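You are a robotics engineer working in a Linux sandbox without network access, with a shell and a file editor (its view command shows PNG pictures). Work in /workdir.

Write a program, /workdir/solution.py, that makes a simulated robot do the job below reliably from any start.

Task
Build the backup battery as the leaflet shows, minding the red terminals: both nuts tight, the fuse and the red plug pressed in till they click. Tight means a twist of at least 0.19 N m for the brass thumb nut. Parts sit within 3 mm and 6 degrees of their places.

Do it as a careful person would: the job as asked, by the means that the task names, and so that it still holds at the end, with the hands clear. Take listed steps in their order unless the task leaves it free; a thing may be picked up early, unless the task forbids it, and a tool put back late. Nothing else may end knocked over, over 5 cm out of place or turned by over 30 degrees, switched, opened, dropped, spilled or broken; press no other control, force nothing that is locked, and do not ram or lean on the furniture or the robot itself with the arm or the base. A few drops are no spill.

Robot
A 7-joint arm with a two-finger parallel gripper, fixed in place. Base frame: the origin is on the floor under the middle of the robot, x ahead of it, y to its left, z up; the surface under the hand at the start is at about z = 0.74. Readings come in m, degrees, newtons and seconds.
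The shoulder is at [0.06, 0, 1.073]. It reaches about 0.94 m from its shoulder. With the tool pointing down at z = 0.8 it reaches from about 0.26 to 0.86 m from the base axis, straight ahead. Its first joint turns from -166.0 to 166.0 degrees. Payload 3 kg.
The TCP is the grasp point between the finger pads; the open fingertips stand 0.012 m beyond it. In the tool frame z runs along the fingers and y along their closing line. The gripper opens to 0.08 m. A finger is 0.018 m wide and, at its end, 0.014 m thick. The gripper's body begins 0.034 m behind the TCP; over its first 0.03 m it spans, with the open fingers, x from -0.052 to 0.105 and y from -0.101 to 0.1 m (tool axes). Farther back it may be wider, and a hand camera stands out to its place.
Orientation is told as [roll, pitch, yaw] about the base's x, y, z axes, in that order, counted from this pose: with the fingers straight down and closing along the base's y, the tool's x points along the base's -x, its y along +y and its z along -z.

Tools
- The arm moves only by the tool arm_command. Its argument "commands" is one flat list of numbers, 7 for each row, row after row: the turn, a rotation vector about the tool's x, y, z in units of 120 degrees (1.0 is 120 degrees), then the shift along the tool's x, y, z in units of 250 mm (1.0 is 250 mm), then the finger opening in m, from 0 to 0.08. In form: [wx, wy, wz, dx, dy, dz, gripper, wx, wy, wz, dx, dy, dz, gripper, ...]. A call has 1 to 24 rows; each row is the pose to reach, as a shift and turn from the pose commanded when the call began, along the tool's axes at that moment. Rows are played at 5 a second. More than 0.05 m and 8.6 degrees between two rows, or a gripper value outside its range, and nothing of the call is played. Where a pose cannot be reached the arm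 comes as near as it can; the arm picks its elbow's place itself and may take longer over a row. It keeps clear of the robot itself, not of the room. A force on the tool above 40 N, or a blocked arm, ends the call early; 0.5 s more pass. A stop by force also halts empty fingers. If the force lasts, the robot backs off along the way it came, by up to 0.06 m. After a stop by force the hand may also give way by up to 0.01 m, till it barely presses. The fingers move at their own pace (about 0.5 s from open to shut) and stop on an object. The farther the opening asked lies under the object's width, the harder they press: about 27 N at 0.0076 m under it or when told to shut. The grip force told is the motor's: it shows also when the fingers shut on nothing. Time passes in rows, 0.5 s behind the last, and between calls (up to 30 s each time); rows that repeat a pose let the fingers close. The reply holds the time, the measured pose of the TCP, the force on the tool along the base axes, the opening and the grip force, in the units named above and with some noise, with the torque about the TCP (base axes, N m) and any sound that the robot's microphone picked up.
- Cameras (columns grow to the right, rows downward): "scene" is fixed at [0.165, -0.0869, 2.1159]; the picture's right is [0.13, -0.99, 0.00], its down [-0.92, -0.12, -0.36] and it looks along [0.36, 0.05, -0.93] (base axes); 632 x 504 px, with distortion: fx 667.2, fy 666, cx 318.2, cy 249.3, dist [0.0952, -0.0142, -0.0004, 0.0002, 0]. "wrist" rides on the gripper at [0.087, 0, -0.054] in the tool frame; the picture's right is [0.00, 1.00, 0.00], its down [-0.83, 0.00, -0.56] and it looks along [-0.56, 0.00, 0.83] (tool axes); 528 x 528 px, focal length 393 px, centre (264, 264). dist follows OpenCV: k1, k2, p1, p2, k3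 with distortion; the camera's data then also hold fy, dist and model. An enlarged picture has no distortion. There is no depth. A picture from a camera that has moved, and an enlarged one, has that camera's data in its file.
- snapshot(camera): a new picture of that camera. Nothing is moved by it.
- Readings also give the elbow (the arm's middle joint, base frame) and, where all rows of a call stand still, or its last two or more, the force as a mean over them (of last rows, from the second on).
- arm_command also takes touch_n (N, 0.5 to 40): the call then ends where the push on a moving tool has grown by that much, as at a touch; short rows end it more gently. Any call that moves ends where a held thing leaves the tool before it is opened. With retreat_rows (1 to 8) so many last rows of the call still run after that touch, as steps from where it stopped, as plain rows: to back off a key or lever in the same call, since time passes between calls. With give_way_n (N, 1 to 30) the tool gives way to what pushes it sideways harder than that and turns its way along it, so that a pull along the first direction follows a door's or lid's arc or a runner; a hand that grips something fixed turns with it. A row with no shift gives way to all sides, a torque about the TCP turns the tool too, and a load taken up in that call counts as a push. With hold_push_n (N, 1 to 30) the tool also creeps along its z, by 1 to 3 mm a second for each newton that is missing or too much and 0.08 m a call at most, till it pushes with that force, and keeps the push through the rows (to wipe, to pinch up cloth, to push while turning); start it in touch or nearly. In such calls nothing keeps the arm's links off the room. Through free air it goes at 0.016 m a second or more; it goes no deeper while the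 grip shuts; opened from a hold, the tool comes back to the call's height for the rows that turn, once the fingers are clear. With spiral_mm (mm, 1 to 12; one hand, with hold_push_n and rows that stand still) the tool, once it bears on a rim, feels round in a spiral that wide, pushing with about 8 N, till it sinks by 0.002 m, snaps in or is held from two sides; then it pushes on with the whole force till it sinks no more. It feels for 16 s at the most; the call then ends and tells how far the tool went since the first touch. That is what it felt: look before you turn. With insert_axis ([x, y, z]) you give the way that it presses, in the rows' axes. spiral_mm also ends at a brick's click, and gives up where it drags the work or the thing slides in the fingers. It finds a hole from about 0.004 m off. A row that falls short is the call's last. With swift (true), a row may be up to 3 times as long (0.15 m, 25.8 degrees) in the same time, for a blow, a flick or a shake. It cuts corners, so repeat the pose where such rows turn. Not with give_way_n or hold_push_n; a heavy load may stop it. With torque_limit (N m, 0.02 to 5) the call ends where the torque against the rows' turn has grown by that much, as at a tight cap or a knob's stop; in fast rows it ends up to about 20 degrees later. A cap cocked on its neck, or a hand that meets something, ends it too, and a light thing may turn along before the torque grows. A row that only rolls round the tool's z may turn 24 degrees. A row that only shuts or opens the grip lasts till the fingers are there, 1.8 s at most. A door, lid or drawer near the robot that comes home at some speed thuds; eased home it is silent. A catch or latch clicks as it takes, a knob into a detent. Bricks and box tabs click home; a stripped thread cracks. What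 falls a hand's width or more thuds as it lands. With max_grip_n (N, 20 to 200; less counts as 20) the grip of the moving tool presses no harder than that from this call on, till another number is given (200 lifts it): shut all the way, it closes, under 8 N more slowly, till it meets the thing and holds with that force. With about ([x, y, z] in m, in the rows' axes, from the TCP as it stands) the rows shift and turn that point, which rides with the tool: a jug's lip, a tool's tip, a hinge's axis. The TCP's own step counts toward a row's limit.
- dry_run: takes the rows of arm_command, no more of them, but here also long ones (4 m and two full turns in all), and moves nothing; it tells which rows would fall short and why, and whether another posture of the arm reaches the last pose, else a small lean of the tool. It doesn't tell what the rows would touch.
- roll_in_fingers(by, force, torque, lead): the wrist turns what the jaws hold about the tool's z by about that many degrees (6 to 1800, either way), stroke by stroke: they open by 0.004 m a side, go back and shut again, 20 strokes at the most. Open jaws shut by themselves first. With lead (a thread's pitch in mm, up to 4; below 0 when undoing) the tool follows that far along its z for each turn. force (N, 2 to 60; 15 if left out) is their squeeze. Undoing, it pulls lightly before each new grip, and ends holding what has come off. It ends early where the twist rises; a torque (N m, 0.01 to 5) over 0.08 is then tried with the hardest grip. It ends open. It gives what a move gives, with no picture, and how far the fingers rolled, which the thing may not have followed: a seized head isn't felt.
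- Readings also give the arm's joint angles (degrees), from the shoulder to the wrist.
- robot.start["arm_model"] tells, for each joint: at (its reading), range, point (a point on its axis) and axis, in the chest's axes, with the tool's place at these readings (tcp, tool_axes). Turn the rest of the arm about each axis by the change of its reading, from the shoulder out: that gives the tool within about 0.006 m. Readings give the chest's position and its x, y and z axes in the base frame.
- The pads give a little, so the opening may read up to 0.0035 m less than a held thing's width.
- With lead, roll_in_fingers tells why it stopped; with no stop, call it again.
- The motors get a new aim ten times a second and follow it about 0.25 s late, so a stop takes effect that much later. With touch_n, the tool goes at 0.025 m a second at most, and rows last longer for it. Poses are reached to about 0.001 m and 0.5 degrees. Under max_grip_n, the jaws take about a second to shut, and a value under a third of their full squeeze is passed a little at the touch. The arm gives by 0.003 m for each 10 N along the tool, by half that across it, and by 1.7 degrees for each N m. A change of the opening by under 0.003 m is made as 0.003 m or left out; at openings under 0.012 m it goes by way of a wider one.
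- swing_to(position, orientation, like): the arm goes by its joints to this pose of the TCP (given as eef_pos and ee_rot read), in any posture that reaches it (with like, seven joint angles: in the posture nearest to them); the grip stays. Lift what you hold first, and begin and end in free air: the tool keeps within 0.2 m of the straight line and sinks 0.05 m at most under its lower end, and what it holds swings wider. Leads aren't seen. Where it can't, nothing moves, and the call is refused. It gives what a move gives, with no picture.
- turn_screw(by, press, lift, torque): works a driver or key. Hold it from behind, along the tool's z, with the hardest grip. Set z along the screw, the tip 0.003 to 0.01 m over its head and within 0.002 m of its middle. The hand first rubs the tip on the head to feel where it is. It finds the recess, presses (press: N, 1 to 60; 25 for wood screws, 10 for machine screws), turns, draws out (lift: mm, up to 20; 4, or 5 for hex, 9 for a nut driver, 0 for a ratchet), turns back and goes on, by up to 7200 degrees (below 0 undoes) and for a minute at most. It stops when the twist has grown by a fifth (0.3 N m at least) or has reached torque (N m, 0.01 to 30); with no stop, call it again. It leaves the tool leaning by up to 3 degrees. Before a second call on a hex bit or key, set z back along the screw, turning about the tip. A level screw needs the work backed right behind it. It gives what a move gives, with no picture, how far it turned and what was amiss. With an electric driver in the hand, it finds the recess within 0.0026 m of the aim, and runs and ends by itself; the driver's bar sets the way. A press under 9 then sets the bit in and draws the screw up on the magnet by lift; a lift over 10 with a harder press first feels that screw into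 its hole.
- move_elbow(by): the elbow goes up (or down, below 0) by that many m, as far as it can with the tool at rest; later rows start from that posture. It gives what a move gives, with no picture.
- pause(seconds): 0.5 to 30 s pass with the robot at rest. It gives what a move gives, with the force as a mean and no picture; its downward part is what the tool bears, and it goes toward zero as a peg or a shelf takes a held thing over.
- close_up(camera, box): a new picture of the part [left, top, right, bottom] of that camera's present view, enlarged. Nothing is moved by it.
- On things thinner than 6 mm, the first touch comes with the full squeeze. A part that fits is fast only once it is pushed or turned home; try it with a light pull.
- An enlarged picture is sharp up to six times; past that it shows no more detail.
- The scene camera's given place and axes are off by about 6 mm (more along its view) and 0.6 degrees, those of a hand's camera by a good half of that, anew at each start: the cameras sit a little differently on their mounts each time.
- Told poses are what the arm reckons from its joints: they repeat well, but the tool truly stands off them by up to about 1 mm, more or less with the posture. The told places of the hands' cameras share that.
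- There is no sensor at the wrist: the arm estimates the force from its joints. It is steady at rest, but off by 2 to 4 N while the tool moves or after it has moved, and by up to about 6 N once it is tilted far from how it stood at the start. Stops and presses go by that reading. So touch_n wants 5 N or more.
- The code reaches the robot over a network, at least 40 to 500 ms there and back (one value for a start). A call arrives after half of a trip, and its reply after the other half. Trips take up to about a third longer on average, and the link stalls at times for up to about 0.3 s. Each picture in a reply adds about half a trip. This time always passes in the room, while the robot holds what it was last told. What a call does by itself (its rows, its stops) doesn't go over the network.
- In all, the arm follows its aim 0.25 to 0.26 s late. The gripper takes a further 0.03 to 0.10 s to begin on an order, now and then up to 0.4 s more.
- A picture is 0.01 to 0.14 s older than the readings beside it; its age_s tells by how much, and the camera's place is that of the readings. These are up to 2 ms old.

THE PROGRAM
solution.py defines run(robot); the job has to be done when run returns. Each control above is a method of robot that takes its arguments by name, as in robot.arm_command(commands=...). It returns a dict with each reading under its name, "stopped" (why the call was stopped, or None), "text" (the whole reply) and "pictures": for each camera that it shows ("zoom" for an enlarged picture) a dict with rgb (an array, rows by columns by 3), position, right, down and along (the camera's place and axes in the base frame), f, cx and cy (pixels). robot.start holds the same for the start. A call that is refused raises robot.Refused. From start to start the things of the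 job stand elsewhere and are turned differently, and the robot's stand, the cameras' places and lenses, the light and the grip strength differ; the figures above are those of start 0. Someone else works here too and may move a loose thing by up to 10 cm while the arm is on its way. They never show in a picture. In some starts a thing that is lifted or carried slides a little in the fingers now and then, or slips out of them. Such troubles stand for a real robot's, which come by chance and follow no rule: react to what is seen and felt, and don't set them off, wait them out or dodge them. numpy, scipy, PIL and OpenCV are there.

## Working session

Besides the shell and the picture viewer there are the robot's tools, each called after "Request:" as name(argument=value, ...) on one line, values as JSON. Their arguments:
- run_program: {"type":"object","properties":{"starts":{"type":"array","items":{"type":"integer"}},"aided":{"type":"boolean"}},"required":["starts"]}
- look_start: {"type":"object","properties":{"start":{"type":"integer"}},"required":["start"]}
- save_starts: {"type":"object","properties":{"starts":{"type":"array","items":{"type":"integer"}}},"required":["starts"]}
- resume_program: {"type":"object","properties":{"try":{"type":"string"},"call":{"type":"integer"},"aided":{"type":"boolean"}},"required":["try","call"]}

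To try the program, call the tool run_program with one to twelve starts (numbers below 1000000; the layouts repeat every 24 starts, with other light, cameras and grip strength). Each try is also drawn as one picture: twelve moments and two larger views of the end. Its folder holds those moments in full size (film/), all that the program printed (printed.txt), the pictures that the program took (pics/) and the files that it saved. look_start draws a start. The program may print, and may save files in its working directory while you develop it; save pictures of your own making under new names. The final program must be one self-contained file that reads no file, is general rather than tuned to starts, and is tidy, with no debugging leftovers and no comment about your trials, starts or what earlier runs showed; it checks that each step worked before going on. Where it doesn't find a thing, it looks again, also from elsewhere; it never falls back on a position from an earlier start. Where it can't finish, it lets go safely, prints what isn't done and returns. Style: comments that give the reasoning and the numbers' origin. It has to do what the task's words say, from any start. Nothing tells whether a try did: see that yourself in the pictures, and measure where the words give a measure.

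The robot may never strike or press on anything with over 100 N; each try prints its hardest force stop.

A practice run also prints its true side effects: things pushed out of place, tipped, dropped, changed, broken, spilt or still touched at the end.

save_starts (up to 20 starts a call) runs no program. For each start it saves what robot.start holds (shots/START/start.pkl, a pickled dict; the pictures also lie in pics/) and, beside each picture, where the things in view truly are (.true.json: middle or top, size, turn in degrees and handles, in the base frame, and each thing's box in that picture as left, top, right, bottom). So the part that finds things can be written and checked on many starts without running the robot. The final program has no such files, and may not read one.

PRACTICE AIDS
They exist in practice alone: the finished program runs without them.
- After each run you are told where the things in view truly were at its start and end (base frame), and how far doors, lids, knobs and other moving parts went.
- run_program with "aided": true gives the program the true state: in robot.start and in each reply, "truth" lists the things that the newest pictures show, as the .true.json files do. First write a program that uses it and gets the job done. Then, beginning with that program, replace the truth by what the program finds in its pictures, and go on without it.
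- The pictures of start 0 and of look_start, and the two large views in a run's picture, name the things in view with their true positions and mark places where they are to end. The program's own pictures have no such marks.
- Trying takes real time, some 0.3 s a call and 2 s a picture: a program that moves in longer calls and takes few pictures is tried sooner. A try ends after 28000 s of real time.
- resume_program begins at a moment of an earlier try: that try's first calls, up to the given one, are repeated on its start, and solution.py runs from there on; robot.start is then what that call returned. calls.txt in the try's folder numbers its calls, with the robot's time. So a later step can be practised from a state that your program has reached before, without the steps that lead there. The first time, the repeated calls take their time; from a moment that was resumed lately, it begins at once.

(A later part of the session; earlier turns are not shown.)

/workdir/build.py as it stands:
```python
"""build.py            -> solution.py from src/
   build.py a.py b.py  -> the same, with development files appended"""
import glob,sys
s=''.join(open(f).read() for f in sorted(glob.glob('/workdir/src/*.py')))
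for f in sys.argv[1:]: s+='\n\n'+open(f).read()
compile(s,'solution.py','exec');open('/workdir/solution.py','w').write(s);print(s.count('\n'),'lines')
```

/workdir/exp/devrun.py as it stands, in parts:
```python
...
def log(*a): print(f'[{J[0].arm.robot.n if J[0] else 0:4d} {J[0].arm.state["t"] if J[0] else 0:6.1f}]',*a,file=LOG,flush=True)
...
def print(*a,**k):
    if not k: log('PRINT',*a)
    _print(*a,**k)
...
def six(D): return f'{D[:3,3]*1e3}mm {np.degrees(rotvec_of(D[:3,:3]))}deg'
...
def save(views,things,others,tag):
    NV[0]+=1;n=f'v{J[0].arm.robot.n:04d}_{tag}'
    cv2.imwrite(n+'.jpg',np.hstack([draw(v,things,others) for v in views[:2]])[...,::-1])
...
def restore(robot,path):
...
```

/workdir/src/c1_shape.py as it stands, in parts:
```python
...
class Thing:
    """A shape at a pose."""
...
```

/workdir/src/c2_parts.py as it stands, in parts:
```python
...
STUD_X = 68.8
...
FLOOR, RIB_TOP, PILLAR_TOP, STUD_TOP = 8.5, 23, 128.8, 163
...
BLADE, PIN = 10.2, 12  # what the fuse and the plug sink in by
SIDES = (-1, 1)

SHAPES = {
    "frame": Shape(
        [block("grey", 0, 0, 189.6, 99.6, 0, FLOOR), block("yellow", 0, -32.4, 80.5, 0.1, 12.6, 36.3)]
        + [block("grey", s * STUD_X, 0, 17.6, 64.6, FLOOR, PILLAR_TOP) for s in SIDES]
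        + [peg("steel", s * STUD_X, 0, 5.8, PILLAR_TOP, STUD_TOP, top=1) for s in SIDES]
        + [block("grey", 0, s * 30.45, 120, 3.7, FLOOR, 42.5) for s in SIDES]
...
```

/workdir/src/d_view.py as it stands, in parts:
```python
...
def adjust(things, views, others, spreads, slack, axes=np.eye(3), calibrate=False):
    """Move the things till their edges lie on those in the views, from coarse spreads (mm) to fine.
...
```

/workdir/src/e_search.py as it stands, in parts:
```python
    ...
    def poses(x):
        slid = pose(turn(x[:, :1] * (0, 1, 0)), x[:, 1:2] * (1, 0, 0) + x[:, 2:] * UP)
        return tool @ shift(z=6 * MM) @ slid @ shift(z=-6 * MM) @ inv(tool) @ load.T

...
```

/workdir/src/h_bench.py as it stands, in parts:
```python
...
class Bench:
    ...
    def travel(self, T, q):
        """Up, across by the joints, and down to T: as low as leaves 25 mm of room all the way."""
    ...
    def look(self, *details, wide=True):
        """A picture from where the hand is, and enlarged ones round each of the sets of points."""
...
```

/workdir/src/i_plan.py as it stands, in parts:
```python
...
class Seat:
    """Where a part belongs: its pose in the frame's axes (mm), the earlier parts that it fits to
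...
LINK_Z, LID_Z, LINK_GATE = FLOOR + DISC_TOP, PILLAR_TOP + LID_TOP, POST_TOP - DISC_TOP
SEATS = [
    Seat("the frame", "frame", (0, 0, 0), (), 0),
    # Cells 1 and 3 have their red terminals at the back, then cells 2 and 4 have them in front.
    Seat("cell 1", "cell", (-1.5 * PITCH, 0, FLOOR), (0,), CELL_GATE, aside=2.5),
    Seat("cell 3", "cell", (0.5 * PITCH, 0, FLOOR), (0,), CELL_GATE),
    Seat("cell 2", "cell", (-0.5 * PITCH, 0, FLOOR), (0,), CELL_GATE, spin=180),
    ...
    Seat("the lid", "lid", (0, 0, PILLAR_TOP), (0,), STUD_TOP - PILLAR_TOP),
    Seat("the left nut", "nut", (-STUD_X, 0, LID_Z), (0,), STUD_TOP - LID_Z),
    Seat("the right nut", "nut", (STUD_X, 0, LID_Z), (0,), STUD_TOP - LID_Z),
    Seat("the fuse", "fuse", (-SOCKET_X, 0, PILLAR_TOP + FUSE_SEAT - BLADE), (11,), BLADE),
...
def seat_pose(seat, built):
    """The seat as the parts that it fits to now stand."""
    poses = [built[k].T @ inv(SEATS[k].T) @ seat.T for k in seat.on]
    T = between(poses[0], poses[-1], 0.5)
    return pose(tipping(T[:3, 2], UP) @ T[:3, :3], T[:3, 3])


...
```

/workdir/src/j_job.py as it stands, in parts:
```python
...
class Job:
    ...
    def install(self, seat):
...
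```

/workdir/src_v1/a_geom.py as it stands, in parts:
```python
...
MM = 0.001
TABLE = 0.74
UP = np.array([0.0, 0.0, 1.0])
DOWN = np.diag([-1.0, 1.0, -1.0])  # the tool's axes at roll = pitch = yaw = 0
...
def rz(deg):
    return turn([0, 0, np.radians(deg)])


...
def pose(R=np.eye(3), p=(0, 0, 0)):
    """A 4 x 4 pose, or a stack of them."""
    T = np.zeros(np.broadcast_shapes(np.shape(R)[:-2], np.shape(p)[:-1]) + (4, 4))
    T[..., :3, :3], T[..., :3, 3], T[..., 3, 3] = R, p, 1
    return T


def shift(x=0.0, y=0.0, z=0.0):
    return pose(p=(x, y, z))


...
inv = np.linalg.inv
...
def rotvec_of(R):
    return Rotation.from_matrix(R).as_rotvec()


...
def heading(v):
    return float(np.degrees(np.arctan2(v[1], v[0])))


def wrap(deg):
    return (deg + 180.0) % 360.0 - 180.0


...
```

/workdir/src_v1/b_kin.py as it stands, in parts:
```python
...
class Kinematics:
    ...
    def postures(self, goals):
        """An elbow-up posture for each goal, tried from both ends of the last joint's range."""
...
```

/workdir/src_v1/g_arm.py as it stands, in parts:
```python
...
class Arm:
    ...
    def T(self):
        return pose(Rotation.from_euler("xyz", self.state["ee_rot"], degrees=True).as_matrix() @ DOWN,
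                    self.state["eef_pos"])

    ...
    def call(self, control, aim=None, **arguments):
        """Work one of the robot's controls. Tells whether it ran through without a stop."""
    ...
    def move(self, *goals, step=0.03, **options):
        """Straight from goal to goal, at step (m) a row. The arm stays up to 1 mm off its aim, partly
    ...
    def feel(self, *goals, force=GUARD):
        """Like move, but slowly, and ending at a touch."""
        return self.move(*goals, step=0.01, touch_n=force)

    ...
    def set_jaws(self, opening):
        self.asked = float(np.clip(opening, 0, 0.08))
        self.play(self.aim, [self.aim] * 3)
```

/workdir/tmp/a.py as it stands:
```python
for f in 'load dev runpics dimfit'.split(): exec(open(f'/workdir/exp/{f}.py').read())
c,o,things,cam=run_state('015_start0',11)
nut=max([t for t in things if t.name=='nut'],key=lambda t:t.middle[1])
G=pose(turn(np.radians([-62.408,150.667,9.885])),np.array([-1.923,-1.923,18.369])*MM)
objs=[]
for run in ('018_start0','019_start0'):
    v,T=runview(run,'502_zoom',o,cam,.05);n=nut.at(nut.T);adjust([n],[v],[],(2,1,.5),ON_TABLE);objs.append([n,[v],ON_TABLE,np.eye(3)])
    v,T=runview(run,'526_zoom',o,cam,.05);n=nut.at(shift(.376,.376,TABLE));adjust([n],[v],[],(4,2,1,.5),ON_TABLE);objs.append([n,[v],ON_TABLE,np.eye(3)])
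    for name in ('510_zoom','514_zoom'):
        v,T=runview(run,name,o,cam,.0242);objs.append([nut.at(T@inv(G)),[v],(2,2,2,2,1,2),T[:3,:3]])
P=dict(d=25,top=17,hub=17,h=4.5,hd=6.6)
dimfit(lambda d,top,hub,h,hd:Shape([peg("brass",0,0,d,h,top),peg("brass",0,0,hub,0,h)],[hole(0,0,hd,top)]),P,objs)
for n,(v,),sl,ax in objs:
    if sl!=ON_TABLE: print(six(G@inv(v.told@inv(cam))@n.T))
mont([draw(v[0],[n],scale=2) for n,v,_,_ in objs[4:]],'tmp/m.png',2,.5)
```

```bash
cd /workdir
python3 - <<'E'
p='src/i_plan.py';s=open(p).read()
s=s.replace('''    Seat("the left nut", "nut", (-STUD_X, 0, LID_Z), (0,), STUD_TOP - LID_Z),
    Seat("the right nut", "nut", (STUD_X, 0, LID_Z), (0,), STUD_TOP - LID_Z),''','''    Seat("the left nut", "nut", (-STUD_X, 0, NUT_Z), (0,), STUD_TOP - NUT_Z),
    Seat("the right nut", "nut", (STUD_X, 0, NUT_Z), (0,), STUD_TOP - NUT_Z),''')
s=s.replace('SEATS = [\n','NUT_Z = LID_Z + THREAD  # a nut slides down its stud as far as this; from there it is screwed\nSEATS = [\n')
open(p,'w').write(s)
p='src/c2_parts.py';s=open(p).read()
s=s.replace('SIDES = (-1, 1)','THREAD, LEAD = 6, 1  # what a nut is screwed down by, and by how much in one turn\nSIDES = (-1, 1)')
open(p,'w').write(s)
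E
cat > tmp/x.py <<'E'
def run(robot):
    job=restore(robot,'/workdir/runs/015_start0/cp_11.pkl');arm,bench=job.arm,job.bench
    try:
        seat=SEATS[12]
        for p in ((.564,.326),(.47,.21)): bench.things.append(Thing('link',SHAPES['link'],shift(*p,TABLE)))
        bench.check_around=lambda *a:None
        job.install(seat);nut=bench.built[-1];S=seat_pose(seat,bench.built)@shift(z=-.006)
        R=lambda:f"{six(inv(S)@arm.T)[:22]} yaw {wrap(heading((inv(S)@arm.T)[:3,1])+90):.1f} F {arm.state['wrist_force']} M {arm.state['torque'][2]} g {arm.opening} {arm.state['grip_force']}"
        h=.006
        tool=lambda a:S@shift(z=h+.020)@pose(rz(180+a)@DOWN)
        def rows(poses,jaws,**o):
            local=inv(arm.aim)@np.array(poses)
            r=np.column_stack([np.degrees(rotvec_of(local[:,:3,:3]))/120,local[:,:3,3]/.25,jaws])
            arm.asked=jaws[-1]
            return arm.call('arm_command',poses[-1],commands=r.ravel().tolist(),**o)
        def roll(angles,jaws,**o): return rows([arm.aim@pose(rz(a)) for a in angles],jaws,**o)
        def see():
            views=bench.look(nut.corners,wide=False)
            e=adjust([nut],views,bench.things,(3,1.5,.8,.5),(1,1,.01,1,1,3));log('  nut',e,six(inv(S)@nut.T));save(views,[nut],bench.things,'nut')
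            log([t for t in arm.robot.truth or [] if 'nut' in t['name']]);return (inv(S)@nut.T)[2,3]
        def twist(n=6):
            m=[]
            for _ in range(n): arm.call('pause',arm.aim,seconds=.5);m.append(arm.state['torque'][2])
            return np.round([np.mean(m),np.std(m)],3)
        arm.set_jaws(.03);T=shift(z=.04)@tool(35);bench.travel(T,arm.kin.postures(T)[0][0]);see();arm.feel(tool(35));log(R(),twist(12));log(arm.state['text'])
        for k in range(26):
            arm.set_jaws(0);log(k,'shut',R())
            done=roll([17.5,35,52.5,70],[0]*4,torque_limit=.25)
            log(k,'roll',R())
            h-=70/360*MM
            roll([0,0,-17.5,-35,-52.5,-70],[.03]*6)
            arm.move(tool(35))
            if k%5==0: see()
        for k in range(9):
            arm.set_jaws(0);log(k,'shut',R(),twist(4))
            for j in range(7):
                roll([5,10,10],[0]*3);log('   more',R(),twist(4))
            arm.set_jaws(.03);log(R(),twist(4));h=see();roll([-17.5,-35,-52.5,-70],[.03]*4);arm.move(tool(35))
    except Exception: log(traceback.format_exc())
E
python3 build.py exp/devrun.py exp/hooks.py tmp/x.py
```

```text
1784 lines
```

Request:
resume_program(try="015_start0", call=444, aided=true)

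```text
start 0: the program ran to its end; ended at 1355 s after 591 calls; force stops 0; side effects: none; picture: runs/022_start0/film.png
truly, at the start (base frame, m): battery frame middle [0.643, -0.114, 0.821], turned -88.0 degrees; blue battery cell middle [0.621, 0.326, 0.79], turned -75.0 degrees; blue battery cell middle [0.581, 0.108, 0.79], turned 83.0 degrees; blue battery cell middle [0.762, 0.168, 0.79], turned -168.0 degrees; blue battery cell middle [0.578, 0.268, 0.79], turned 90.0 degrees; green cell divider middle [0.669, 0.164, 0.796], turned -85.0 degrees; orange cell link middle [0.48, -0.413, 0.753], turned -170.0 degrees; green cell divider middle [0.673, 0.121, 0.796], turned -85.0 degrees; orange cell link middle [0.74, -0.192, 0.753], turned -6.0 degrees; green cell divider middle [0.676, 0.084, 0.796], turned -85.0 degrees; orange cell link middle [0.756, -0.143, 0.753], turned -152.0 degrees; black battery lid middle [0.878, -0.243, 0.764], turned -4.0 degrees; brass thumb nut middle [0.59, 0.016, 0.748], turned -86.0 degrees; brass thumb nut middle [0.556, -0.122, 0.748], turned -64.0 degrees; yellow fuse middle [0.641, 0.019, 0.744], turned -65.0 degrees; red isolator plug middle [0.461, -0.355, 0.749], turned 105.0 degrees
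truly, at the end (base frame, m): battery frame middle [0.642, -0.113, 0.821], turned -87.0 degrees; blue battery cell middle [0.642, -0.098, 0.799], turned 92.0 degrees; blue battery cell middle [0.644, -0.159, 0.799], turned 92.0 degrees; blue battery cell middle [0.643, -0.128, 0.799], turned -88.0 degrees; blue battery cell middle [0.641, -0.068, 0.799], turned -87.0 degrees; green cell divider middle [0.642, -0.113, 0.813], turned 92.0 degrees; orange cell link middle [0.564, 0.326, 0.747], turned 22.0 degrees; green cell divider middle [0.642, -0.083, 0.813], turned 92.0 degrees; orange cell link middle [0.47, 0.21, 0.753], turned 48.0 degrees; black battery lid middle [0.643, -0.114, 0.878], turned -87.0 degrees; brass thumb nut middle [0.639, -0.044, 0.893], turned 39.0 degrees; brass thumb nut middle [0.556, -0.122, 0.748], turned -64.0 degrees; red isolator plug middle [0.461, -0.355, 0.749], turned 105.0 degrees; divider rack middle [0.672, 0.122, 0.755], turned -85.0 degrees; link board middle [0.58, -0.26, 0.747], turned -90.0 degrees; lid rest middle [0.715, -0.325, 0.756], turned -90.0 degrees
```

```bash
cd /workdir; cat runs/022_start0/log.txt | cut -c1-400 | head -60
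```

```text
[ 445  617.5] plan the left nut cost 1.3 at [0.59 0.02 0.75] w 25.0 tcp [-1.92 -1.92 18.37] lean 18>18 seat 2.5s
[ 450  624.8]   inspect [0.83 0.8 ] [-0.33 -0.14 -0.  ]mm [-0.    0.    4.27]deg lift -0.0 tilt 0
[ 462  644.7]   load 0.69 [-0.04  0.5  -2.48]mm [ 0.61 -0.8   0.29]deg g 0.0237
[ 462  644.7]   battery [0.41] [ 0.37 -0.87  0.06]mm [0.   0.   0.37]deg
[ 476  658.1]   battery [0.] [-0.    0.03 -0.03]mm [-0.  0.  0.]deg
[ 476  658.1] VERIFY the left nut 0.83 [ 0.04 -0.33  0.47]mm [-0.07  0.2  -1.47]deg
[ 480  662.5]   nut [0.6880003939362017] [-0.08  0.34  6.48]mm [ 0.04 -0.12 -1.47]deg
[ 480  662.5] [{'name': 'brass thumb nut', 'centre': [0.64, -0.045, 0.899], 'size': [0.025, 0.025, 0.017], 'yaw': 46.0, 'tilt': 0, 'foot_top_z': [0.891, 0.908]}, {'name': 'brass thumb nut', 'centre': [0.556, -0.122, 0.748], 'size': [0.025, 0.025, 0.017], 'yaw': -64.0, 'tilt': 0, 'foot_top_z': [0.74, 0.757]}]
[ 493  679.0] [ 0.4  -0.11 26.1 ]mm  yaw 34.8 F [-0.1, 0.6, 0.7] M -0.08 g 0.0297 0.0 [-0.08  0.01]
[ 493  679.0] t: 679.0
eef_pos: [0.6397, -0.0458, 0.9113]
ee_rot: [0.0, 0.1, 127.2]
wrist_force: [-0.1, 0.7, 0.7]
mean force: [-0.11, 0.68, 0.7]
torque: [-0.3, 0.05, -0.09]
opening: 0.0297
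grip_force: 0.1
joint angles: [-4.8, 17.8, 0.3, 120.2, -0.2, 41.9, -131.6]
elbow: [0.2351, -0.014, 1.349]
chest position: [-0.0002, -0.0001, 1.073]
chest axes: [[1.0, 0.0, 0.0], [0.0, 1.0, 0.0], [0.0, 0.0, 1.0]]
[ 494  680.5] 0 shut [ 0.01  0.11 26.6 ]mm  yaw 34.8 F [1.4, 1.9, 0.4] M 0.01 g 0.0239 27.1
[ 495  681.9] 0 roll [ 0.01  0.01 26.4 ]mm  yaw -35.2 F [-0.1, 1.6, -0.5] M -0.05 g 0.0239 27.0
[ 498  684.6]   nut [0.78431486807779] [0.12 0.16 6.16]mm [ 0.1  -0.21 -1.47]deg
[ 498  684.6] [{'name': 'brass thumb nut', 'centre': [0.64, -0.045, 0.899], 'size': [0.025, 0.025, 0.017], 'yaw': -24.0, 'tilt': 0, 'foot_top_z': [0.891, 0.908]}, {'name': 'brass thumb nut', 'centre': [0.556, -0.122, 0.748], 'size': [0.025, 0.025, 0.017], 'yaw': -64.0, 'tilt': 0, 'foot_top_z': [0.74, 0.757]}]
[ 499  686.4] 1 shut [ 0.32  0.3  26.2 ]mm  yaw 34.8 F [0.3, 0.7, -0.2] M -0.25 g 0.0242 26.9
[ 500  686.4]    ! arm_command stopped in row 3: the torque grew by the amount asked; the commanded pose is now the measured one F [0.6, 2.3, -0.4] g 0.0242 ['stopped in row 3: the torque grew by the amount asked; the commanded pose is now the measured one']
[ 500  687.8] 1 roll [ 0.41  0.09 26.1 ]mm  yaw 1.7 F [0.6, 2.3, -0.4] M -0.17 g 0.0242 26.9
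[ 503  693.2] 2 shut [ 0.21  0.   26.  ]mm  yaw 34.8 F [0.6, 2.1, -0.3] M -0.18 g 0.0242 26.9
[ 504  695.0] 2 roll [ 0.19 -0.5  25.8 ]mm  yaw -35.6 F [-2.5, 0.0, 0.3] M -0.04 g 0.0242 26.9
[ 507  699.5] 3 shut [ 0.1  -0.19 25.6 ]mm  yaw 34.7 F [-1.9, 0.6, -0.7] M -0.14 g 0.0237 26.8
[ 508  701.3] 3 roll [-0.01 -0.39 25.4 ]mm  yaw -35.3 F [-0.2, 0.8, -2.7] M -0.05 g 0.0237 27.0
[ 511  705.7] 4 shut [ 0.1  -0.09 25.3 ]mm  yaw 34.7 F [-2.6, 2.2, 0.9] M -0.09 g 0.0242 27.0
[ 512  707.3] 4 roll [ 0.08 -0.59 25.1 ]mm  yaw -35.7 F [-2.9, 0.8, -0.3] M 0.06 g 0.0242 27.1
[ 515  711.7] 5 shut [ 0.4  -0.21 25.1 ]mm  yaw 34.8 F [-2.4, 1.0, 0.1] M -0.12 g 0.0239 27.4
[ 516  713.5] 5 roll [ 0.36 -1.11 24.8 ]mm  yaw -35.4 F [-4.5, 1.0, 1.2] M 0.05 g 0.0239 26.8
[ 519  716.9]   nut [0.7894078039701103] [-0.42 -0.41  5.21]mm [ 0.07 -0.11 -1.47]deg
[ 519  716.9] [{'name': 'brass thumb nut', 'centre': [0.639, -0.045, 0.898], 'size': [0.025, 0.025, 0.017], 'yaw': 19.0, 'tilt': 0, 'foot_top_z': [0.89, 0.907]}, {'name': 'brass thumb nut', 'centre': [0.556, -0.122, 0.748], 'size': [0.025, 0.025, 0.017], 'yaw': -64.0, 'tilt': 0, 'foot_top_z': [0.74, 0.757]}]
[ 520  718.7] 6 shut [-0.2  -0.28 24.8 ]mm  yaw 34.9 F [-1.1, 0.0, 0.4] M -0.08 g 0.0237 26.6
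[ 521  720.2] 6 roll [-0.12 -0.59 24.6 ]mm  yaw -35.2 F [0.1, 1.0, -1.1] M -0.17 g 0.0237 27.1
[ 524  724.6] 7 shut [ 0.32  0.3  24.5 ]mm  yaw 34.9 F [0.0, 0.8, -1.2] M -0.08 g 0.0242 26.9
[ 525  726.0] 7 roll [ 0.27 -0.9  24.2 ]mm  yaw -35.4 F [-3.3, 1.2, 0.2] M -0.14 g 0.0242 27.2
[ 528  731.0] 8 shut [-0.19  0.02 25.  ]mm  yaw 34.8 F [-0.4, 3.4, -0.4] M 0.04 g 0.0239 27.2
[ 529  732.4] 8 roll [-0.2  -0.18 24.8 ]mm  yaw -35.4 F [-0.3, 3.5, -0.3] M -0.27 g 0.0239 27.1
[ 532  736.8] 9 shut [-0.09  0.01 24.7 ]mm  yaw 34.9 F [0.7, 2.5, -0.4] M -0.13 g 0.0239 27.0
[ 533  739.1] 9 roll [ 0.07 -0.89 24.7 ]mm  yaw -35.4 F [-2.8, 1.3, -0.4] M -0.16 g 0.0237 26.9
[ 536  743.5] 10 shut [-0.11 -0.39 23.6 ]mm  yaw 34.7 F [1.0, 2.3, 0.6] M -0.11 g 0.0244 27.4
[ 537  745.4] 10 roll [-0.13 -0.98 23.3 ]mm  yaw -35.4 F [-2.0, 0.7, -0.1] M -0.24 g 0.0244 27.2
[ 540  748.3]   nut [0.7493641585194853] [-0.67 -0.66  4.38]mm [ 0.23 -0.05 -1.47]deg
[ 540  748.3] [{'name': 'brass thumb nut', 'centre': [0.639, -0.045, 0.897], 'size': [0.025, 0.025, 0.017], 'yaw': 29.0, 'tilt': 0, 'foot_top_z': [0.889, 0.906]}, {'name': 'brass thumb nut', 'centre': [0.556, -0.122, 0.748], 'size': [0.025, 0.025, 0.017], 'yaw': -64.0, 'tilt': 0, 'foot_top_z': [0.74, 0.757]}]
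[ 541  750.1] 11 shut [ 0.81  0.08 23.4 ]mm  yaw 34.7 F [-0.2, 1.3, -0.5] M 0.01 g 0.0239 27.2
[ 542  751.6] 11 roll [ 0.46 -1.21 23.5 ]mm  yaw -35.6 F [-3.1, 1.5, -0.1] M -0.1 g 0.0239 26.8
[ 545  756.1] 12 shut [ 0.51 -0.01 24.  ]mm  yaw 34.8 F [0.9, 0.4, 0.6] M -0.19 g 0.0237 27.6
[ 546  758.4] 12 roll [ 0.55 -1.31 23.7 ]mm  yaw -35.5 F [-3.5, 0.5, -0.4] M 0.03 g 0.0237 26.6
[ 549  763.2] 13 shut [ 0.1  -0.09 23.8 ]mm  yaw 34.7 F [1.3, -1.2, 0.1] M -0.09 g 0.0242 27.0
[ 550  764.7] 13 roll [ 0.06 -1.19 23.8 ]mm  yaw -35.7 F [-3.1, 0.2, -0.5] M -0.04 g 0.0242 26.6
[ 553  769.1] 14 shut [-0.21 -0.38 23.6 ]mm  yaw 34.7 F [-0.4, -0.1, -0.6] M -0.17 g 0.0239 27.0
[ 554  771.0] 14 roll [-0.32 -0.68 23.2 ]mm  yaw -35.5 F [-2.6, 1.9, -0.8] M 0.03 g 0.0239 26.9
[ 557  775.6] 15 shut [-0.2  -0.28 23.1 ]mm  yaw 34.6 F [1.1, 0.7, -0.6] M 0.04 g 0.0237 27.0
[ 558  777.1] 15 roll [ 0.16 -1.1  22.9 ]mm  yaw -35.4 F [-3.4, 0.4, 0.8] M -0.2 g 0.0237 26.9
```

```bash
cd /workdir; tail -n +80 runs/022_start0/log.txt | python3 -c "
import sys,re
for l in sys.stdin:
    if 'centre' in l: print('   truth',re.findall(r\"'yaw': (\S+)\",l)[0],re.findall(r'foot_top_z.: (\S+)',l)[0])
    elif 'more' in l or 'shut' in l: print(re.findall(r'yaw (\S+)',l)[0],l.strip().split('[')[-1][:-1],end=' | ')
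    else: print(l[:150].strip())
"
```

```text
[ 592  827.9] 23 roll [ 0.07 -0.99 21.3 ]mm  yaw -35.7 F [-2.6, 0.6, -0.7] M -0.1 g 0.0239 26.6
34.8 0.1, 1.0, 2.1] M -0.22 g 0.0239 27. | [ 596  834.6] 24 roll [-0.13 -0.88 21.5 ]mm  yaw -35.6 F [-3.8, 0.9, 1.1] M -0.29 g 0.0237 26.7
34.7 1.0, -1.7, -0.7] M 0.0 g 0.0244 27. | [ 600  840.9] 25 roll [-0.13 -0.88 20.6 ]mm  yaw -35.6 F [-3.2, 1.1, 0.5] M -0.16 g 0.0244 26.8
[ 603  844.1]   nut [0.6891731208137984] [-0.77 -0.1   1.53]mm [ 0.31 -0.1  -1.47]deg
   truth 58.0, [0.886,
34.6 -0.03  0.01 | 25.0 -0.22  0.   | 14.8 -0.21  0.01 | 4.7 -0.21  0.   | -5.1 -0.27  0.01 | -15.1 -0.18  0.   | -25.2 -0.18  0.   | -35.2 -0.07  0.   | [ 648  898.5] [ 0.25 -1.3  21.  ]mm  yaw -35.1 F [0.6, 1.4, -0.1] M -0.09 g 0.0299 0.1 [-0.09  0.  ]
[ 649  898.5]   nut [0.8058492796210597] [-0.86 -0.5   1.13]mm [ 0.08 -0.17 -1.47]deg
   truth -12.0, [0.886,
34.7 -0.06  0.01 | 24.8 -0.13  0.01 | 15.1 -0.18  0.01 | 5.0 -0.07  0.   | -5.3 -0.    0.01 | -15.1 -0.18  0.01 | -25.2 -0.02  0.01 | -35.2 -0.06  0.   | [ 696  955.4] [ 0.64 -1.52 20.7 ]mm  yaw -35.2 F [-0.1, 0.5, -1.2] M -0.05 g 0.0297 0.0 [-0.05  0.  ]
[ 697  955.4]   nut [0.7906651444742673] [-1.07 -0.63  0.8 ]mm [ 0.07 -0.13 -1.47]deg
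   truth -79.0, [0.886,
34.9 -0.07  0.01 | 24.8 -0.16  0.   | 14.7 -0.02  0.   | 4.9 -0.12  0.   | -5.1 -0.  0. | -15.0 -0.23  0.   | -25.3 -0.11  0.   | -35.2 0.1  0.01 | [ 744 1011.8] [ 0.01  0.01 20.8 ]mm  yaw -35.2 F [0.1, -0.1, -1.1] M -0.04 g 0.0301 0.1 [-0.04  0.  ]
[ 745 1011.8]   nut [0.7772207685606922] [-0.73 -0.62  0.67]mm [ 0.09 -0.15 -1.47]deg
   truth -149.0, [0.885,
34.9 -0.16  0.01 | 25.0 -0.02  0.   | 14.9 -0.2   0.01 | 4.9 -0.16  0.   | -5.3 -0.02  0.   | -15.0 -0.2   0.01 | -25.1 0.05 0.   | -35.2 0.01 0.   | [ 792 1068.2] [-0.22 -0.68 20.6 ]mm  yaw -35.2 F [-0.3, 1.3, 0.6] M -0.01 g 0.0301 0.0 [-0.01  0.  ]
[ 793 1068.2]   nut [0.7919742132232582] [-0.92 -0.6   0.42]mm [ 0.11 -0.1  -1.47]deg
   truth 140.0, [0.885,
34.8 -0.14  0.01 | 25.0 -0.15  0.   | 14.8 -0.18  0.   | 4.9 -0.04  0.01 | -5.1 -0.11  0.   | -15.1 -0.21  0.   | -25.3 -0.16  0.   | -35.3 -0.19  0.01 | [ 840 1124.8] [-0.12 -0.78 20.4 ]mm  yaw -35.3 F [0.3, 1.0, -0.4] M -0.2 g 0.0297 0.0 [-0.2  0. ]
[ 841 1124.8]   nut [0.7847837195800338] [-0.93 -0.47  0.29]mm [ 0.14 -0.04 -1.47]deg
   truth 71.0, [0.885,
34.9 -0.24  0.   | 24.9 -0.06  0.02 | 15.0 -0.17  0.04 | 4.9 -0.19  0.06 | -4.6 -0.09  0.03 | -14.4 0.08 0.05 | -24.7 -0.15  0.03 | -35.1 -0.17  0.04 | [ 888 1181.5] [-0.9  -0.25 20.1 ]mm  yaw -35.3 F [0.5, -0.2, -1.3] M -0.09 g 0.0299 0.1 [-0.09  0.  ]
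[ 889 1181.5]   nut [0.8010545976650277] [-1.3  -0.79  0.45]mm [ 0.13 -0.   -1.47]deg
   truth 39.0, [0.885,
34.8 -0.15  0.03 | 24.8 -0.24  0.05 | 15.3 -0.04  0.01 | 4.9 -0.23  0.03 | -5.5 -0.02  0.02 | -14.6 0.09 0.04 | -25.0 -0.05  0.03 | -34.9 -0.32  0.02 | [ 936 1238.2] [-0.22 -0.78 20.1 ]mm  yaw -35.0 F [0.5, -0.2, -1.1] M -0.29 g 0.0299 0.1 [-0.29  0.01]
[ 937 1238.2]   nut [0.7897527253767971] [-1.05 -0.42  0.13]mm [ 0.13  0.04 -1.47]deg
   truth 39.0, [0.885,
34.7 0.07 0.03 | 24.6 -0.07  0.04 | 15.1 -0.09  0.02 | 4.9 -0.19  0.01 | -5.2 -0.26  0.04 | -14.7 -0.01  0.02 | -25.0 -0.18  0.03 | -35.2 -0.07  0.02 | [ 984 1295.2] [-0.42 -0.67 19.8 ]mm  yaw -35.3 F [0.8, 2.6, -0.7] M -0.01 g 0.0299 0.1 [-0.01  0.  ]
[ 985 1295.2]   nut [0.7829148415957657] [-1.18 -0.67  0.18]mm [ 0.14  0.02 -1.47]deg
   truth 39.0, [0.885,
34.8 -0.08  0.02 | 24.7 -0.09  0.03 | 15.1 -0.    0.02 | 4.9 0.01 0.03 | -5.3 -0.11  0.03 | -14.8 0.1  0.03 | -24.9 0.04 0.06 | -35.2 -0.24  0.05 | [1032 1351.9] [-0.04 -1.09 19.8 ]mm  yaw -35.4 F [1.7, 1.6, -1.1] M -0.17 g 0.0299 0.1 [-0.17  0.01]
[1033 1351.9]   nut [0.7778657057981552] [-1.44 -0.61  0.  ]mm [ 0.11  0.04 -1.47]deg
   truth 39.0, [0.885,
```

```bash
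cd /workdir
python3 - <<'E'
p='tmp/x.py';s=open(p).read()
s=s.replace("log([t for t in arm.robot.truth or [] if 'nut' in t['name']]);","log('   truth',[t['yaw'] for t in arm.robot.truth or [] if 'nut' in t['name']]);")
s=s.replace("tool=lambda a:S@shift(z=h+.020)@pose(rz(180+a)@DOWN)","tool=lambda a:pose(S[:3,:3]@rz(180+a)@DOWN,nut.T[:3,3]+UP*.020)")
old=s[s.index("        arm.set_jaws(.03);T=shift"):s.index("    except Exception")]
new='''        arm.set_jaws(.03);T=shift(z=.04)@tool(35);bench.travel(T,arm.kin.postures(T)[0][0]);see();arm.feel(tool(35))
        for k in range(28):
            arm.set_jaws(0)
            done=roll([17.5,35,52.5,70],[0]*4)
            nut.T=shift(z=-70/360*MM)@nut.T
            roll([0,0,-17.5,-35,-52.5,-70],[.03]*6)
            arm.move(tool(35))
            if k%5==0: see()
        see()
        for k,tq in enumerate([.3]*7+[.5,.5,1,1]):
            arm.move(tool(30));t=arm.state['t']
            arm.call('roll_in_fingers',by=60,lead=1,torque=tq);log('RIF',tq,R());see()
            if k==6:
              for n in (8,24):
                for lim in (.2,.3,.4,.5,.7):
                  for _ in range(2):
                    arm.set_jaws(.03);arm.move(tool(20));arm.set_jaws(0);d=roll(np.linspace(0,40,n+1)[1:],[0]*n,torque_limit=lim);log('LIM',n,lim,'ran' if d else 'stopped',R())
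                arm.set_jaws(.03);see()
            arm.set_jaws(.03)
'''
s=s.replace(old,new);open(p,'w').write(s)
E
python3 build.py exp/devrun.py exp/hooks.py tmp/x.py
```

```text
1789 lines
```

Request:
resume_program(try="015_start0", call=444, aided=true)

```text
start 0: the program ran to its end; ended at 1114 s after 286 calls; force stops 0; side effects: none; picture: runs/023_start0/film.png
truly, at the start (base frame, m): battery frame middle [0.643, -0.114, 0.821], turned -88.0 degrees; blue battery cell middle [0.621, 0.326, 0.79], turned -75.0 degrees; blue battery cell middle [0.581, 0.108, 0.79], turned 83.0 degrees; blue battery cell middle [0.762, 0.168, 0.79], turned -168.0 degrees; blue battery cell middle [0.578, 0.268, 0.79], turned 90.0 degrees; green cell divider middle [0.669, 0.164, 0.796], turned -85.0 degrees; orange cell link middle [0.48, -0.413, 0.753], turned -170.0 degrees; green cell divider middle [0.673, 0.121, 0.796], turned -85.0 degrees; orange cell link middle [0.74, -0.192, 0.753], turned -6.0 degrees; green cell divider middle [0.676, 0.084, 0.796], turned -85.0 degrees; orange cell link middle [0.756, -0.143, 0.753], turned -152.0 degrees; black battery lid middle [0.878, -0.243, 0.764], turned -4.0 degrees; brass thumb nut middle [0.59, 0.016, 0.748], turned -86.0 degrees; brass thumb nut middle [0.556, -0.122, 0.748], turned -64.0 degrees; yellow fuse middle [0.641, 0.019, 0.744], turned -65.0 degrees; red isolator plug middle [0.461, -0.355, 0.749], turned 105.0 degrees
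truly, at the end (base frame, m): battery frame middle [0.642, -0.113, 0.821], turned -87.0 degrees; blue battery cell middle [0.641, -0.098, 0.799], turned 92.0 degrees; blue battery cell middle [0.644, -0.159, 0.799], turned 93.0 degrees; blue battery cell middle [0.643, -0.128, 0.799], turned -87.0 degrees; blue battery cell middle [0.64, -0.068, 0.799], turned -87.0 degrees; orange cell link middle [0.564, 0.326, 0.747], turned 22.0 degrees; orange cell link middle [0.47, 0.21, 0.753], turned 48.0 degrees; black battery lid middle [0.642, -0.113, 0.878], turned -87.0 degrees; brass thumb nut middle [0.639, -0.044, 0.893], turned 27.0 degrees; brass thumb nut middle [0.556, -0.122, 0.748], turned -64.0 degrees; red isolator plug middle [0.461, -0.355, 0.749], turned 105.0 degrees; divider rack middle [0.672, 0.122, 0.755], turned -85.0 degrees; link board middle [0.58, -0.26, 0.747], turned -90.0 degrees; lid rest middle [0.715, -0.325, 0.756], turned -90.0 degrees; fuse block middle [0.615, -0.37, 0.748], turned -90.0 degrees; backup battery leaflet middle [0.928, 0.219, 0.873], turned -97.0 degrees
```

```bash
cd /workdir; grep -v "! arm_command stopped" runs/023_start0/log.txt | cut -c1-260 | tail -n +18 | sed 's/\[[-0-9. ]*\]deg//'
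```

```text
[ 572  791.5]    truth [9.0, -64.0]
[ 593  821.2]   nut [0.6886626911062831] [-0.62 -0.75  1.27]mm 
[ 593  821.2]    truth [19.0, -64.0]
[ 602  833.0]   nut [0.6637571296475596] [-0.76 -0.74  0.78]mm 
[ 602  833.0]    truth [-120.0, -64.0]
[ 604  834.2]    ! roll_in_fingers None F [-0.6, 2.0, -0.7] g 0.0384 ['fingers rolled: 60.0', 'strokes: 1']
[ 604  840.4] RIF 0.3 [-0.52 -0.47 21.1 ]mm  yaw -29.9 F [-0.6, 2.0, -0.7] M -0.01 g 0.0384 0.1
[ 605  840.4]   nut [0.7789448093048414] [-1.05 -0.92  0.68]mm 
[ 605  840.4]    truth [180.0, -64.0]
[ 608  844.5]    ! roll_in_fingers None F [-0.9, 2.2, -1.1] g 0.0384 ['fingers rolled: 60.0', 'strokes: 1']
[ 608  850.6] RIF 0.3 [-0.93 -0.75 20.3 ]mm  yaw -30.2 F [-0.9, 2.2, -1.1] M -0.21 g 0.0384 0.1
[ 609  850.6]   nut [0.7763485929667364] [-0.88 -1.09  0.67]mm 
[ 609  850.6]    truth [119.0, -64.0]
[ 612  854.7]    ! roll_in_fingers None F [0.1, 1.0, -1.3] g 0.0384 ['fingers rolled: 60.0', 'strokes: 1']
[ 612  860.9] RIF 0.3 [-1.03 -0.65 20.4 ]mm  yaw -29.9 F [0.1, 1.0, -1.3] M -0.02 g 0.0384 0.0
[ 613  860.9]   nut [0.77098921570008] [-1.08 -0.67  0.12]mm 
[ 613  860.9]    truth [59.0, -64.0]
[ 616  865.1]    ! roll_in_fingers None F [0.4, 1.7, -1.5] g 0.0384 ['fingers rolled: 60.0', 'strokes: 1']
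[ 616  872.8] RIF 0.3 [-0.94 -1.05 19.9 ]mm  yaw -29.7 F [0.4, 1.7, -1.5] M -0.19 g 0.0384 0.0
[ 617  872.8]   nut [0.7850896987172383] [-1.13 -0.71  0.07]mm 
[ 617  872.8]    truth [38.0, -64.0]
[ 620  877.3]    ! roll_in_fingers None F [1.2, 1.9, 0.5] g 0.0384 ['fingers rolled: 60.0', 'strokes: 1']
[ 620  884.7] RIF 0.3 [-1.22 -0.54 20.3 ]mm  yaw -30.0 F [1.2, 1.9, 0.5] M -0.23 g 0.0384 0.0
[ 621  884.7]   nut [0.7740278233368008] [-1.22 -1.22  0.09]mm 
[ 621  884.7]    truth [38.0, -64.0]
[ 624  888.9]    ! roll_in_fingers None F [0.4, 1.1, 0.1] g 0.0384 ['fingers rolled: 60.0', 'strokes: 1']
[ 624  896.3] RIF 0.3 [-1.03 -0.85 20.  ]mm  yaw -30.1 F [0.4, 1.1, 0.1] M -0.18 g 0.0384 0.1
[ 625  896.3]   nut [0.780276367857408] [-1.18 -1.37  0.16]mm 
[ 625  896.3]    truth [37.0, -64.0]
[ 628  900.4]    ! roll_in_fingers None F [0.1, 0.9, -2.4] g 0.0384 ['fingers rolled: 60.0', 'strokes: 1']
[ 628  907.8] RIF 0.3 [-0.83 -0.86 20.1 ]mm  yaw -29.9 F [0.1, 0.9, -2.4] M -0.19 g 0.0384 0.1
[ 629  907.8]   nut [0.7820343734175139] [-1.17 -1.19  0.19]mm 
[ 629  907.8]    truth [37.0, -64.0]
[ 633  914.2] LIM 8 0.2 stopped [-1.55 -1.33 19.5 ]mm  yaw 15.3 F [-1.1, 0.6, 0.7] M -0.4 g 0.0237 26.8
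[ 637  919.2] LIM 8 0.2 stopped [-1.35 -1.34 20.9 ]mm  yaw 14.8 F [0.6, 0.6, -2.1] M -0.19 g 0.0237 26.7
[ 641  924.1] LIM 8 0.3 stopped [-1.54 -1.13 19.9 ]mm  yaw 15.5 F [1.6, 1.3, 0.6] M -0.25 g 0.0237 26.6
[ 645  929.9] LIM 8 0.3 stopped [-1.84 -1.02 20.  ]mm  yaw 5.5 F [1.8, 0.6, -0.7] M -0.23 g 0.0242 27.3
[ 649  935.7] LIM 8 0.4 stopped [-0.33 -0.88 20.3 ]mm  yaw 14.3 F [1.3, 1.7, -0.4] M 0.01 g 0.0237 26.8
[ 653  942.5] LIM 8 0.4 ran [-1.64 -0.92 20.3 ]mm  yaw -19.7 F [0.6, 1.2, -1.0] M 0.26 g 0.0239 27.0
[ 657  950.5] LIM 8 0.5 ran [-1.04 -1.05 20.6 ]mm  yaw -19.6 F [0.2, -0.1, 0.2] M 0.27 g 0.0239 27.4
[ 661  956.5] LIM 8 0.5 stopped [-1.25 -1.24 20.1 ]mm  yaw 12.8 F [1.8, 0.6, -1.5] M -0.05 g 0.0237 26.8
[ 665  962.7] LIM 8 0.7 ran [-1.64 -0.92 20.2 ]mm  yaw -19.4 F [0.9, 0.6, -1.0] M 0.16 g 0.0237 27.3
[ 669  970.0] LIM 8 0.7 ran [-0.95 -1.35 20.5 ]mm  yaw -19.7 F [0.3, -0.6, 0.7] M 0.16 g 0.0237 26.9
[ 671  971.5]   nut [0.7811913962486126] [-0.99 -1.3   0.37]mm 
[ 671  971.5]    truth [31.0, -64.0]
[ 675  977.9] LIM 24 0.2 stopped [-1.15 -1.34 20.3 ]mm  yaw 15.8 F [-0.4, 1.5, 0.1] M -0.41 g 0.0237 27.5
[ 679  983.8] LIM 24 0.2 stopped [-1.36 -1.44 20.4 ]mm  yaw 12.3 F [0.6, 1.1, -1.8] M -0.08 g 0.0237 27.7
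[ 683  990.4] LIM 24 0.3 stopped [-1.56 -1.43 20.5 ]mm  yaw 9.8 F [1.2, 1.3, -1.8] M 0.02 g 0.0237 27.1
[ 687 1001.2] LIM 24 0.3 ran [-0.94 -1.05 20.7 ]mm  yaw -19.5 F [0.7, 1.1, -0.6] M 0.12 g 0.0237 27.2
[ 691 1011.7] LIM 24 0.4 ran [-1.05 -1.15 20.3 ]mm  yaw -19.5 F [0.7, 0.5, -0.2] M 0.08 g 0.0237 27.2
[ 695 1024.0] LIM 24 0.4 ran [-1.06 -1.55 20.4 ]mm  yaw -19.4 F [0.9, 0.9, -0.4] M 0.08 g 0.0237 27.1
[ 699 1036.3] LIM 24 0.5 ran [-0.76 -1.56 20.  ]mm  yaw -19.4 F [1.1, -0.2, -0.9] M 0.2 g 0.0237 26.6
[ 703 1048.2] LIM 24 0.5 ran [-1.06 -1.55 20.7 ]mm  yaw -19.7 F [0.7, 0.7, -0.9] M 0.12 g 0.0237 27.3
[ 707 1058.6] LIM 24 0.7 ran [-1.46 -1.43 20.6 ]mm  yaw -19.8 F [-1.7, 2.7, -1.4] M -0.01 g 0.0237 27.5
[ 711 1069.1] LIM 24 0.7 ran [-1.45 -1.23 20.5 ]mm  yaw -19.6 F [-0.2, 3.4, -0.6] M 0.03 g 0.0237 27.2
[ 713 1070.8]   nut [0.7630784144695257] [-1.5 -1.5  0.1]mm 
[ 713 1070.8]    truth [27.0, -64.0]
[ 716 1074.6]    ! roll_in_fingers None F [-1.0, 0.6, 0.2] g 0.0384 ['fingers rolled: 60.0', 'strokes: 1']
[ 716 1080.8] RIF 0.5 [-1.15 -1.24 20.  ]mm  yaw -29.9 F [-1.0, 0.6, 0.2] M -0.14 g 0.0384 0.1
[ 717 1080.8]   nut [0.7785796461429403] [-1.64 -1.29  0.05]mm 
[ 717 1080.8]    truth [27.0, -64.0]
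[ 720 1084.9]    ! roll_in_fingers None F [0.4, 0.9, -0.6] g 0.0384 ['fingers rolled: 60.0', 'strokes: 1']
[ 720 1091.4] RIF 0.5 [-1.64 -1.02 19.9 ]mm  yaw -30.2 F [0.4, 0.9, -0.6] M -0.07 g 0.0384 0.0
[ 721 1091.4]   nut [0.7831639345510558] [-1.54 -1.51 -0.02]mm 
[ 721 1091.4]    truth [27.0, -64.0]
[ 724 1095.6]    ! roll_in_fingers None F [-0.3, 0.8, -1.2] g 0.0384 ['fingers rolled: 60.0', 'strokes: 1']
[ 724 1101.8] RIF 1 [-1.51 -0.23 19.8 ]mm  yaw -29.6 F [-0.3, 0.8, -1.2] M -0.06 g 0.0384 0.2
[ 725 1101.8]   nut [0.7617292178639211] [-1.61 -1.41  0.11]mm 
[ 725 1101.8]    truth [27.0, -64.0]
[ 728 1106.2]    ! roll_in_fingers None F [0.4, 1.7, -0.7] g 0.0384 ['fingers rolled: 60.0', 'strokes: 1']
[ 728 1112.7] RIF 1 [-1.45 -1.23 20.3 ]mm  yaw -30.0 F [0.4, 1.7, -0.7] M -0.04 g 0.0384 0.0
[ 729 1112.7]   nut [0.7856285975440112] [-1.71 -1.54  0.16]mm 
[ 729 1112.7]    truth [27.0, -64.0]
```

```bash
cd /workdir
python3 - <<'E'
p='tmp/x.py';s=open(p).read()
s=s.replace("tool=lambda a:pose(S[:3,:3]@rz(180+a)@DOWN,nut.T[:3,3]+UP*.020)","tool=lambda a,z=20,x=0:pose(S[:3,:3]@rz(180+a)@DOWN,nut.T[:3,3]+UP*z*MM)@shift(x=x*MM)")
s=s.replace("log('  nut',e,six(inv(S)@nut.T));","")
s=s.replace("log('   truth',[t['yaw'] for t in arm.robot.truth or [] if 'nut' in t['name']]);","log('   truth',[t['yaw'] for t in arm.robot.truth or [] if 'nut' in t['name']][0],(inv(S)@nut.T)[:3,3]*1e3);")
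old=s[s.index("        for k,tq in enumerate"):s.index("    except Exception")]
new='''        for F in (5,5,5,5,5,5,10,10,15,15,20,20,30,30):
            arm.move(tool(30))
            arm.call('roll_in_fingers',by=60,lead=1,force=F);log('RIF',F);see();arm.set_jaws(.03)
        def strokes(tag,a0,span,n,count,**k):
            M=[];Y=[]
            for _ in range(count):
                arm.move(tool(a0));arm.move(tool(a0,**k));arm.set_jaws(0);y=heading(arm.T[:3,1]);g=arm.opening
                roll(np.linspace(0,span,n+1)[1:],[0]*n);M.append(arm.state['torque'][2]);Y.append(span-wrap(y-heading(arm.T[:3,1])));arm.set_jaws(.03);arm.move(shift(z=.004)@arm.aim)
            log(tag,k,'M',np.round(M,2),'%.2f'%np.mean(M),'lag %.2f'%np.mean(Y),g);see()
        strokes('shallow',30,30,6,4,z=24)
        strokes('slow',30,30,20,3)
        strokes('slow',30,30,20,3)
        strokes('mid',30,30,6,4)
        strokes('mid',30,30,6,4)
        strokes('fast',30,60,3,4)
        strokes('fast',30,60,3,4)
        strokes('deep',30,30,6,4,z=15)
        strokes('deep',30,30,6,4,z=15)
        strokes('deep fast',30,30,2,4,z=15)
        strokes('off',30,30,6,4,z=15,x=1.5)
        strokes('off',30,30,6,4,z=15,x=4)
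'''
s=s.replace(old,new);open(p,'w').write(s)
E
python3 build.py exp/devrun.py exp/hooks.py tmp/x.py
```

```text
1800 lines
```

Request:
resume_program(try="015_start0", call=444, aided=true)

```text
start 0: the program ran to its end; ended at 1484 s after 496 calls; force stops 0; side effects: bb nut1 is still touched; picture: runs/024_start0/film.png
truly, at the start (base frame, m): battery frame middle [0.643, -0.114, 0.821], turned -88.0 degrees; blue battery cell middle [0.621, 0.326, 0.79], turned -75.0 degrees; blue battery cell middle [0.581, 0.108, 0.79], turned 83.0 degrees; blue battery cell middle [0.762, 0.168, 0.79], turned -168.0 degrees; blue battery cell middle [0.578, 0.268, 0.79], turned 90.0 degrees; green cell divider middle [0.669, 0.164, 0.796], turned -85.0 degrees; orange cell link middle [0.48, -0.413, 0.753], turned -170.0 degrees; green cell divider middle [0.673, 0.121, 0.796], turned -85.0 degrees; orange cell link middle [0.74, -0.192, 0.753], turned -6.0 degrees; green cell divider middle [0.676, 0.084, 0.796], turned -85.0 degrees; orange cell link middle [0.756, -0.143, 0.753], turned -152.0 degrees; black battery lid middle [0.878, -0.243, 0.764], turned -4.0 degrees; brass thumb nut middle [0.59, 0.016, 0.748], turned -86.0 degrees; brass thumb nut middle [0.556, -0.122, 0.748], turned -64.0 degrees; yellow fuse middle [0.641, 0.019, 0.744], turned -65.0 degrees; red isolator plug middle [0.461, -0.355, 0.749], turned 105.0 degrees
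truly, at the end (base frame, m): battery frame middle [0.64, -0.111, 0.821], turned -87.0 degrees; blue battery cell middle [0.639, -0.096, 0.799], turned 93.0 degrees; blue battery cell middle [0.642, -0.157, 0.799], turned 93.0 degrees; blue battery cell middle [0.641, -0.127, 0.799], turned -87.0 degrees; blue battery cell middle [0.638, -0.066, 0.799], turned -87.0 degrees; orange cell link middle [0.564, 0.326, 0.747], turned 22.0 degrees; orange cell link middle [0.47, 0.21, 0.753], turned 48.0 degrees; black battery lid middle [0.641, -0.112, 0.878], turned -87.0 degrees; brass thumb nut middle [0.636, -0.043, 0.893], turned 22.0 degrees; brass thumb nut middle [0.556, -0.122, 0.748], turned -64.0 degrees; red isolator plug middle [0.461, -0.355, 0.749], turned 105.0 degrees; divider rack middle [0.672, 0.122, 0.755], turned -85.0 degrees; link board middle [0.58, -0.26, 0.747], turned -90.0 degrees; lid rest middle [0.715, -0.325, 0.756], turned -90.0 degrees; fuse block middle [0.615, -0.37, 0.748], turned -90.0 degrees; backup battery leaflet middle [0.928, 0.219, 0.873], turned -97.0 degrees
```

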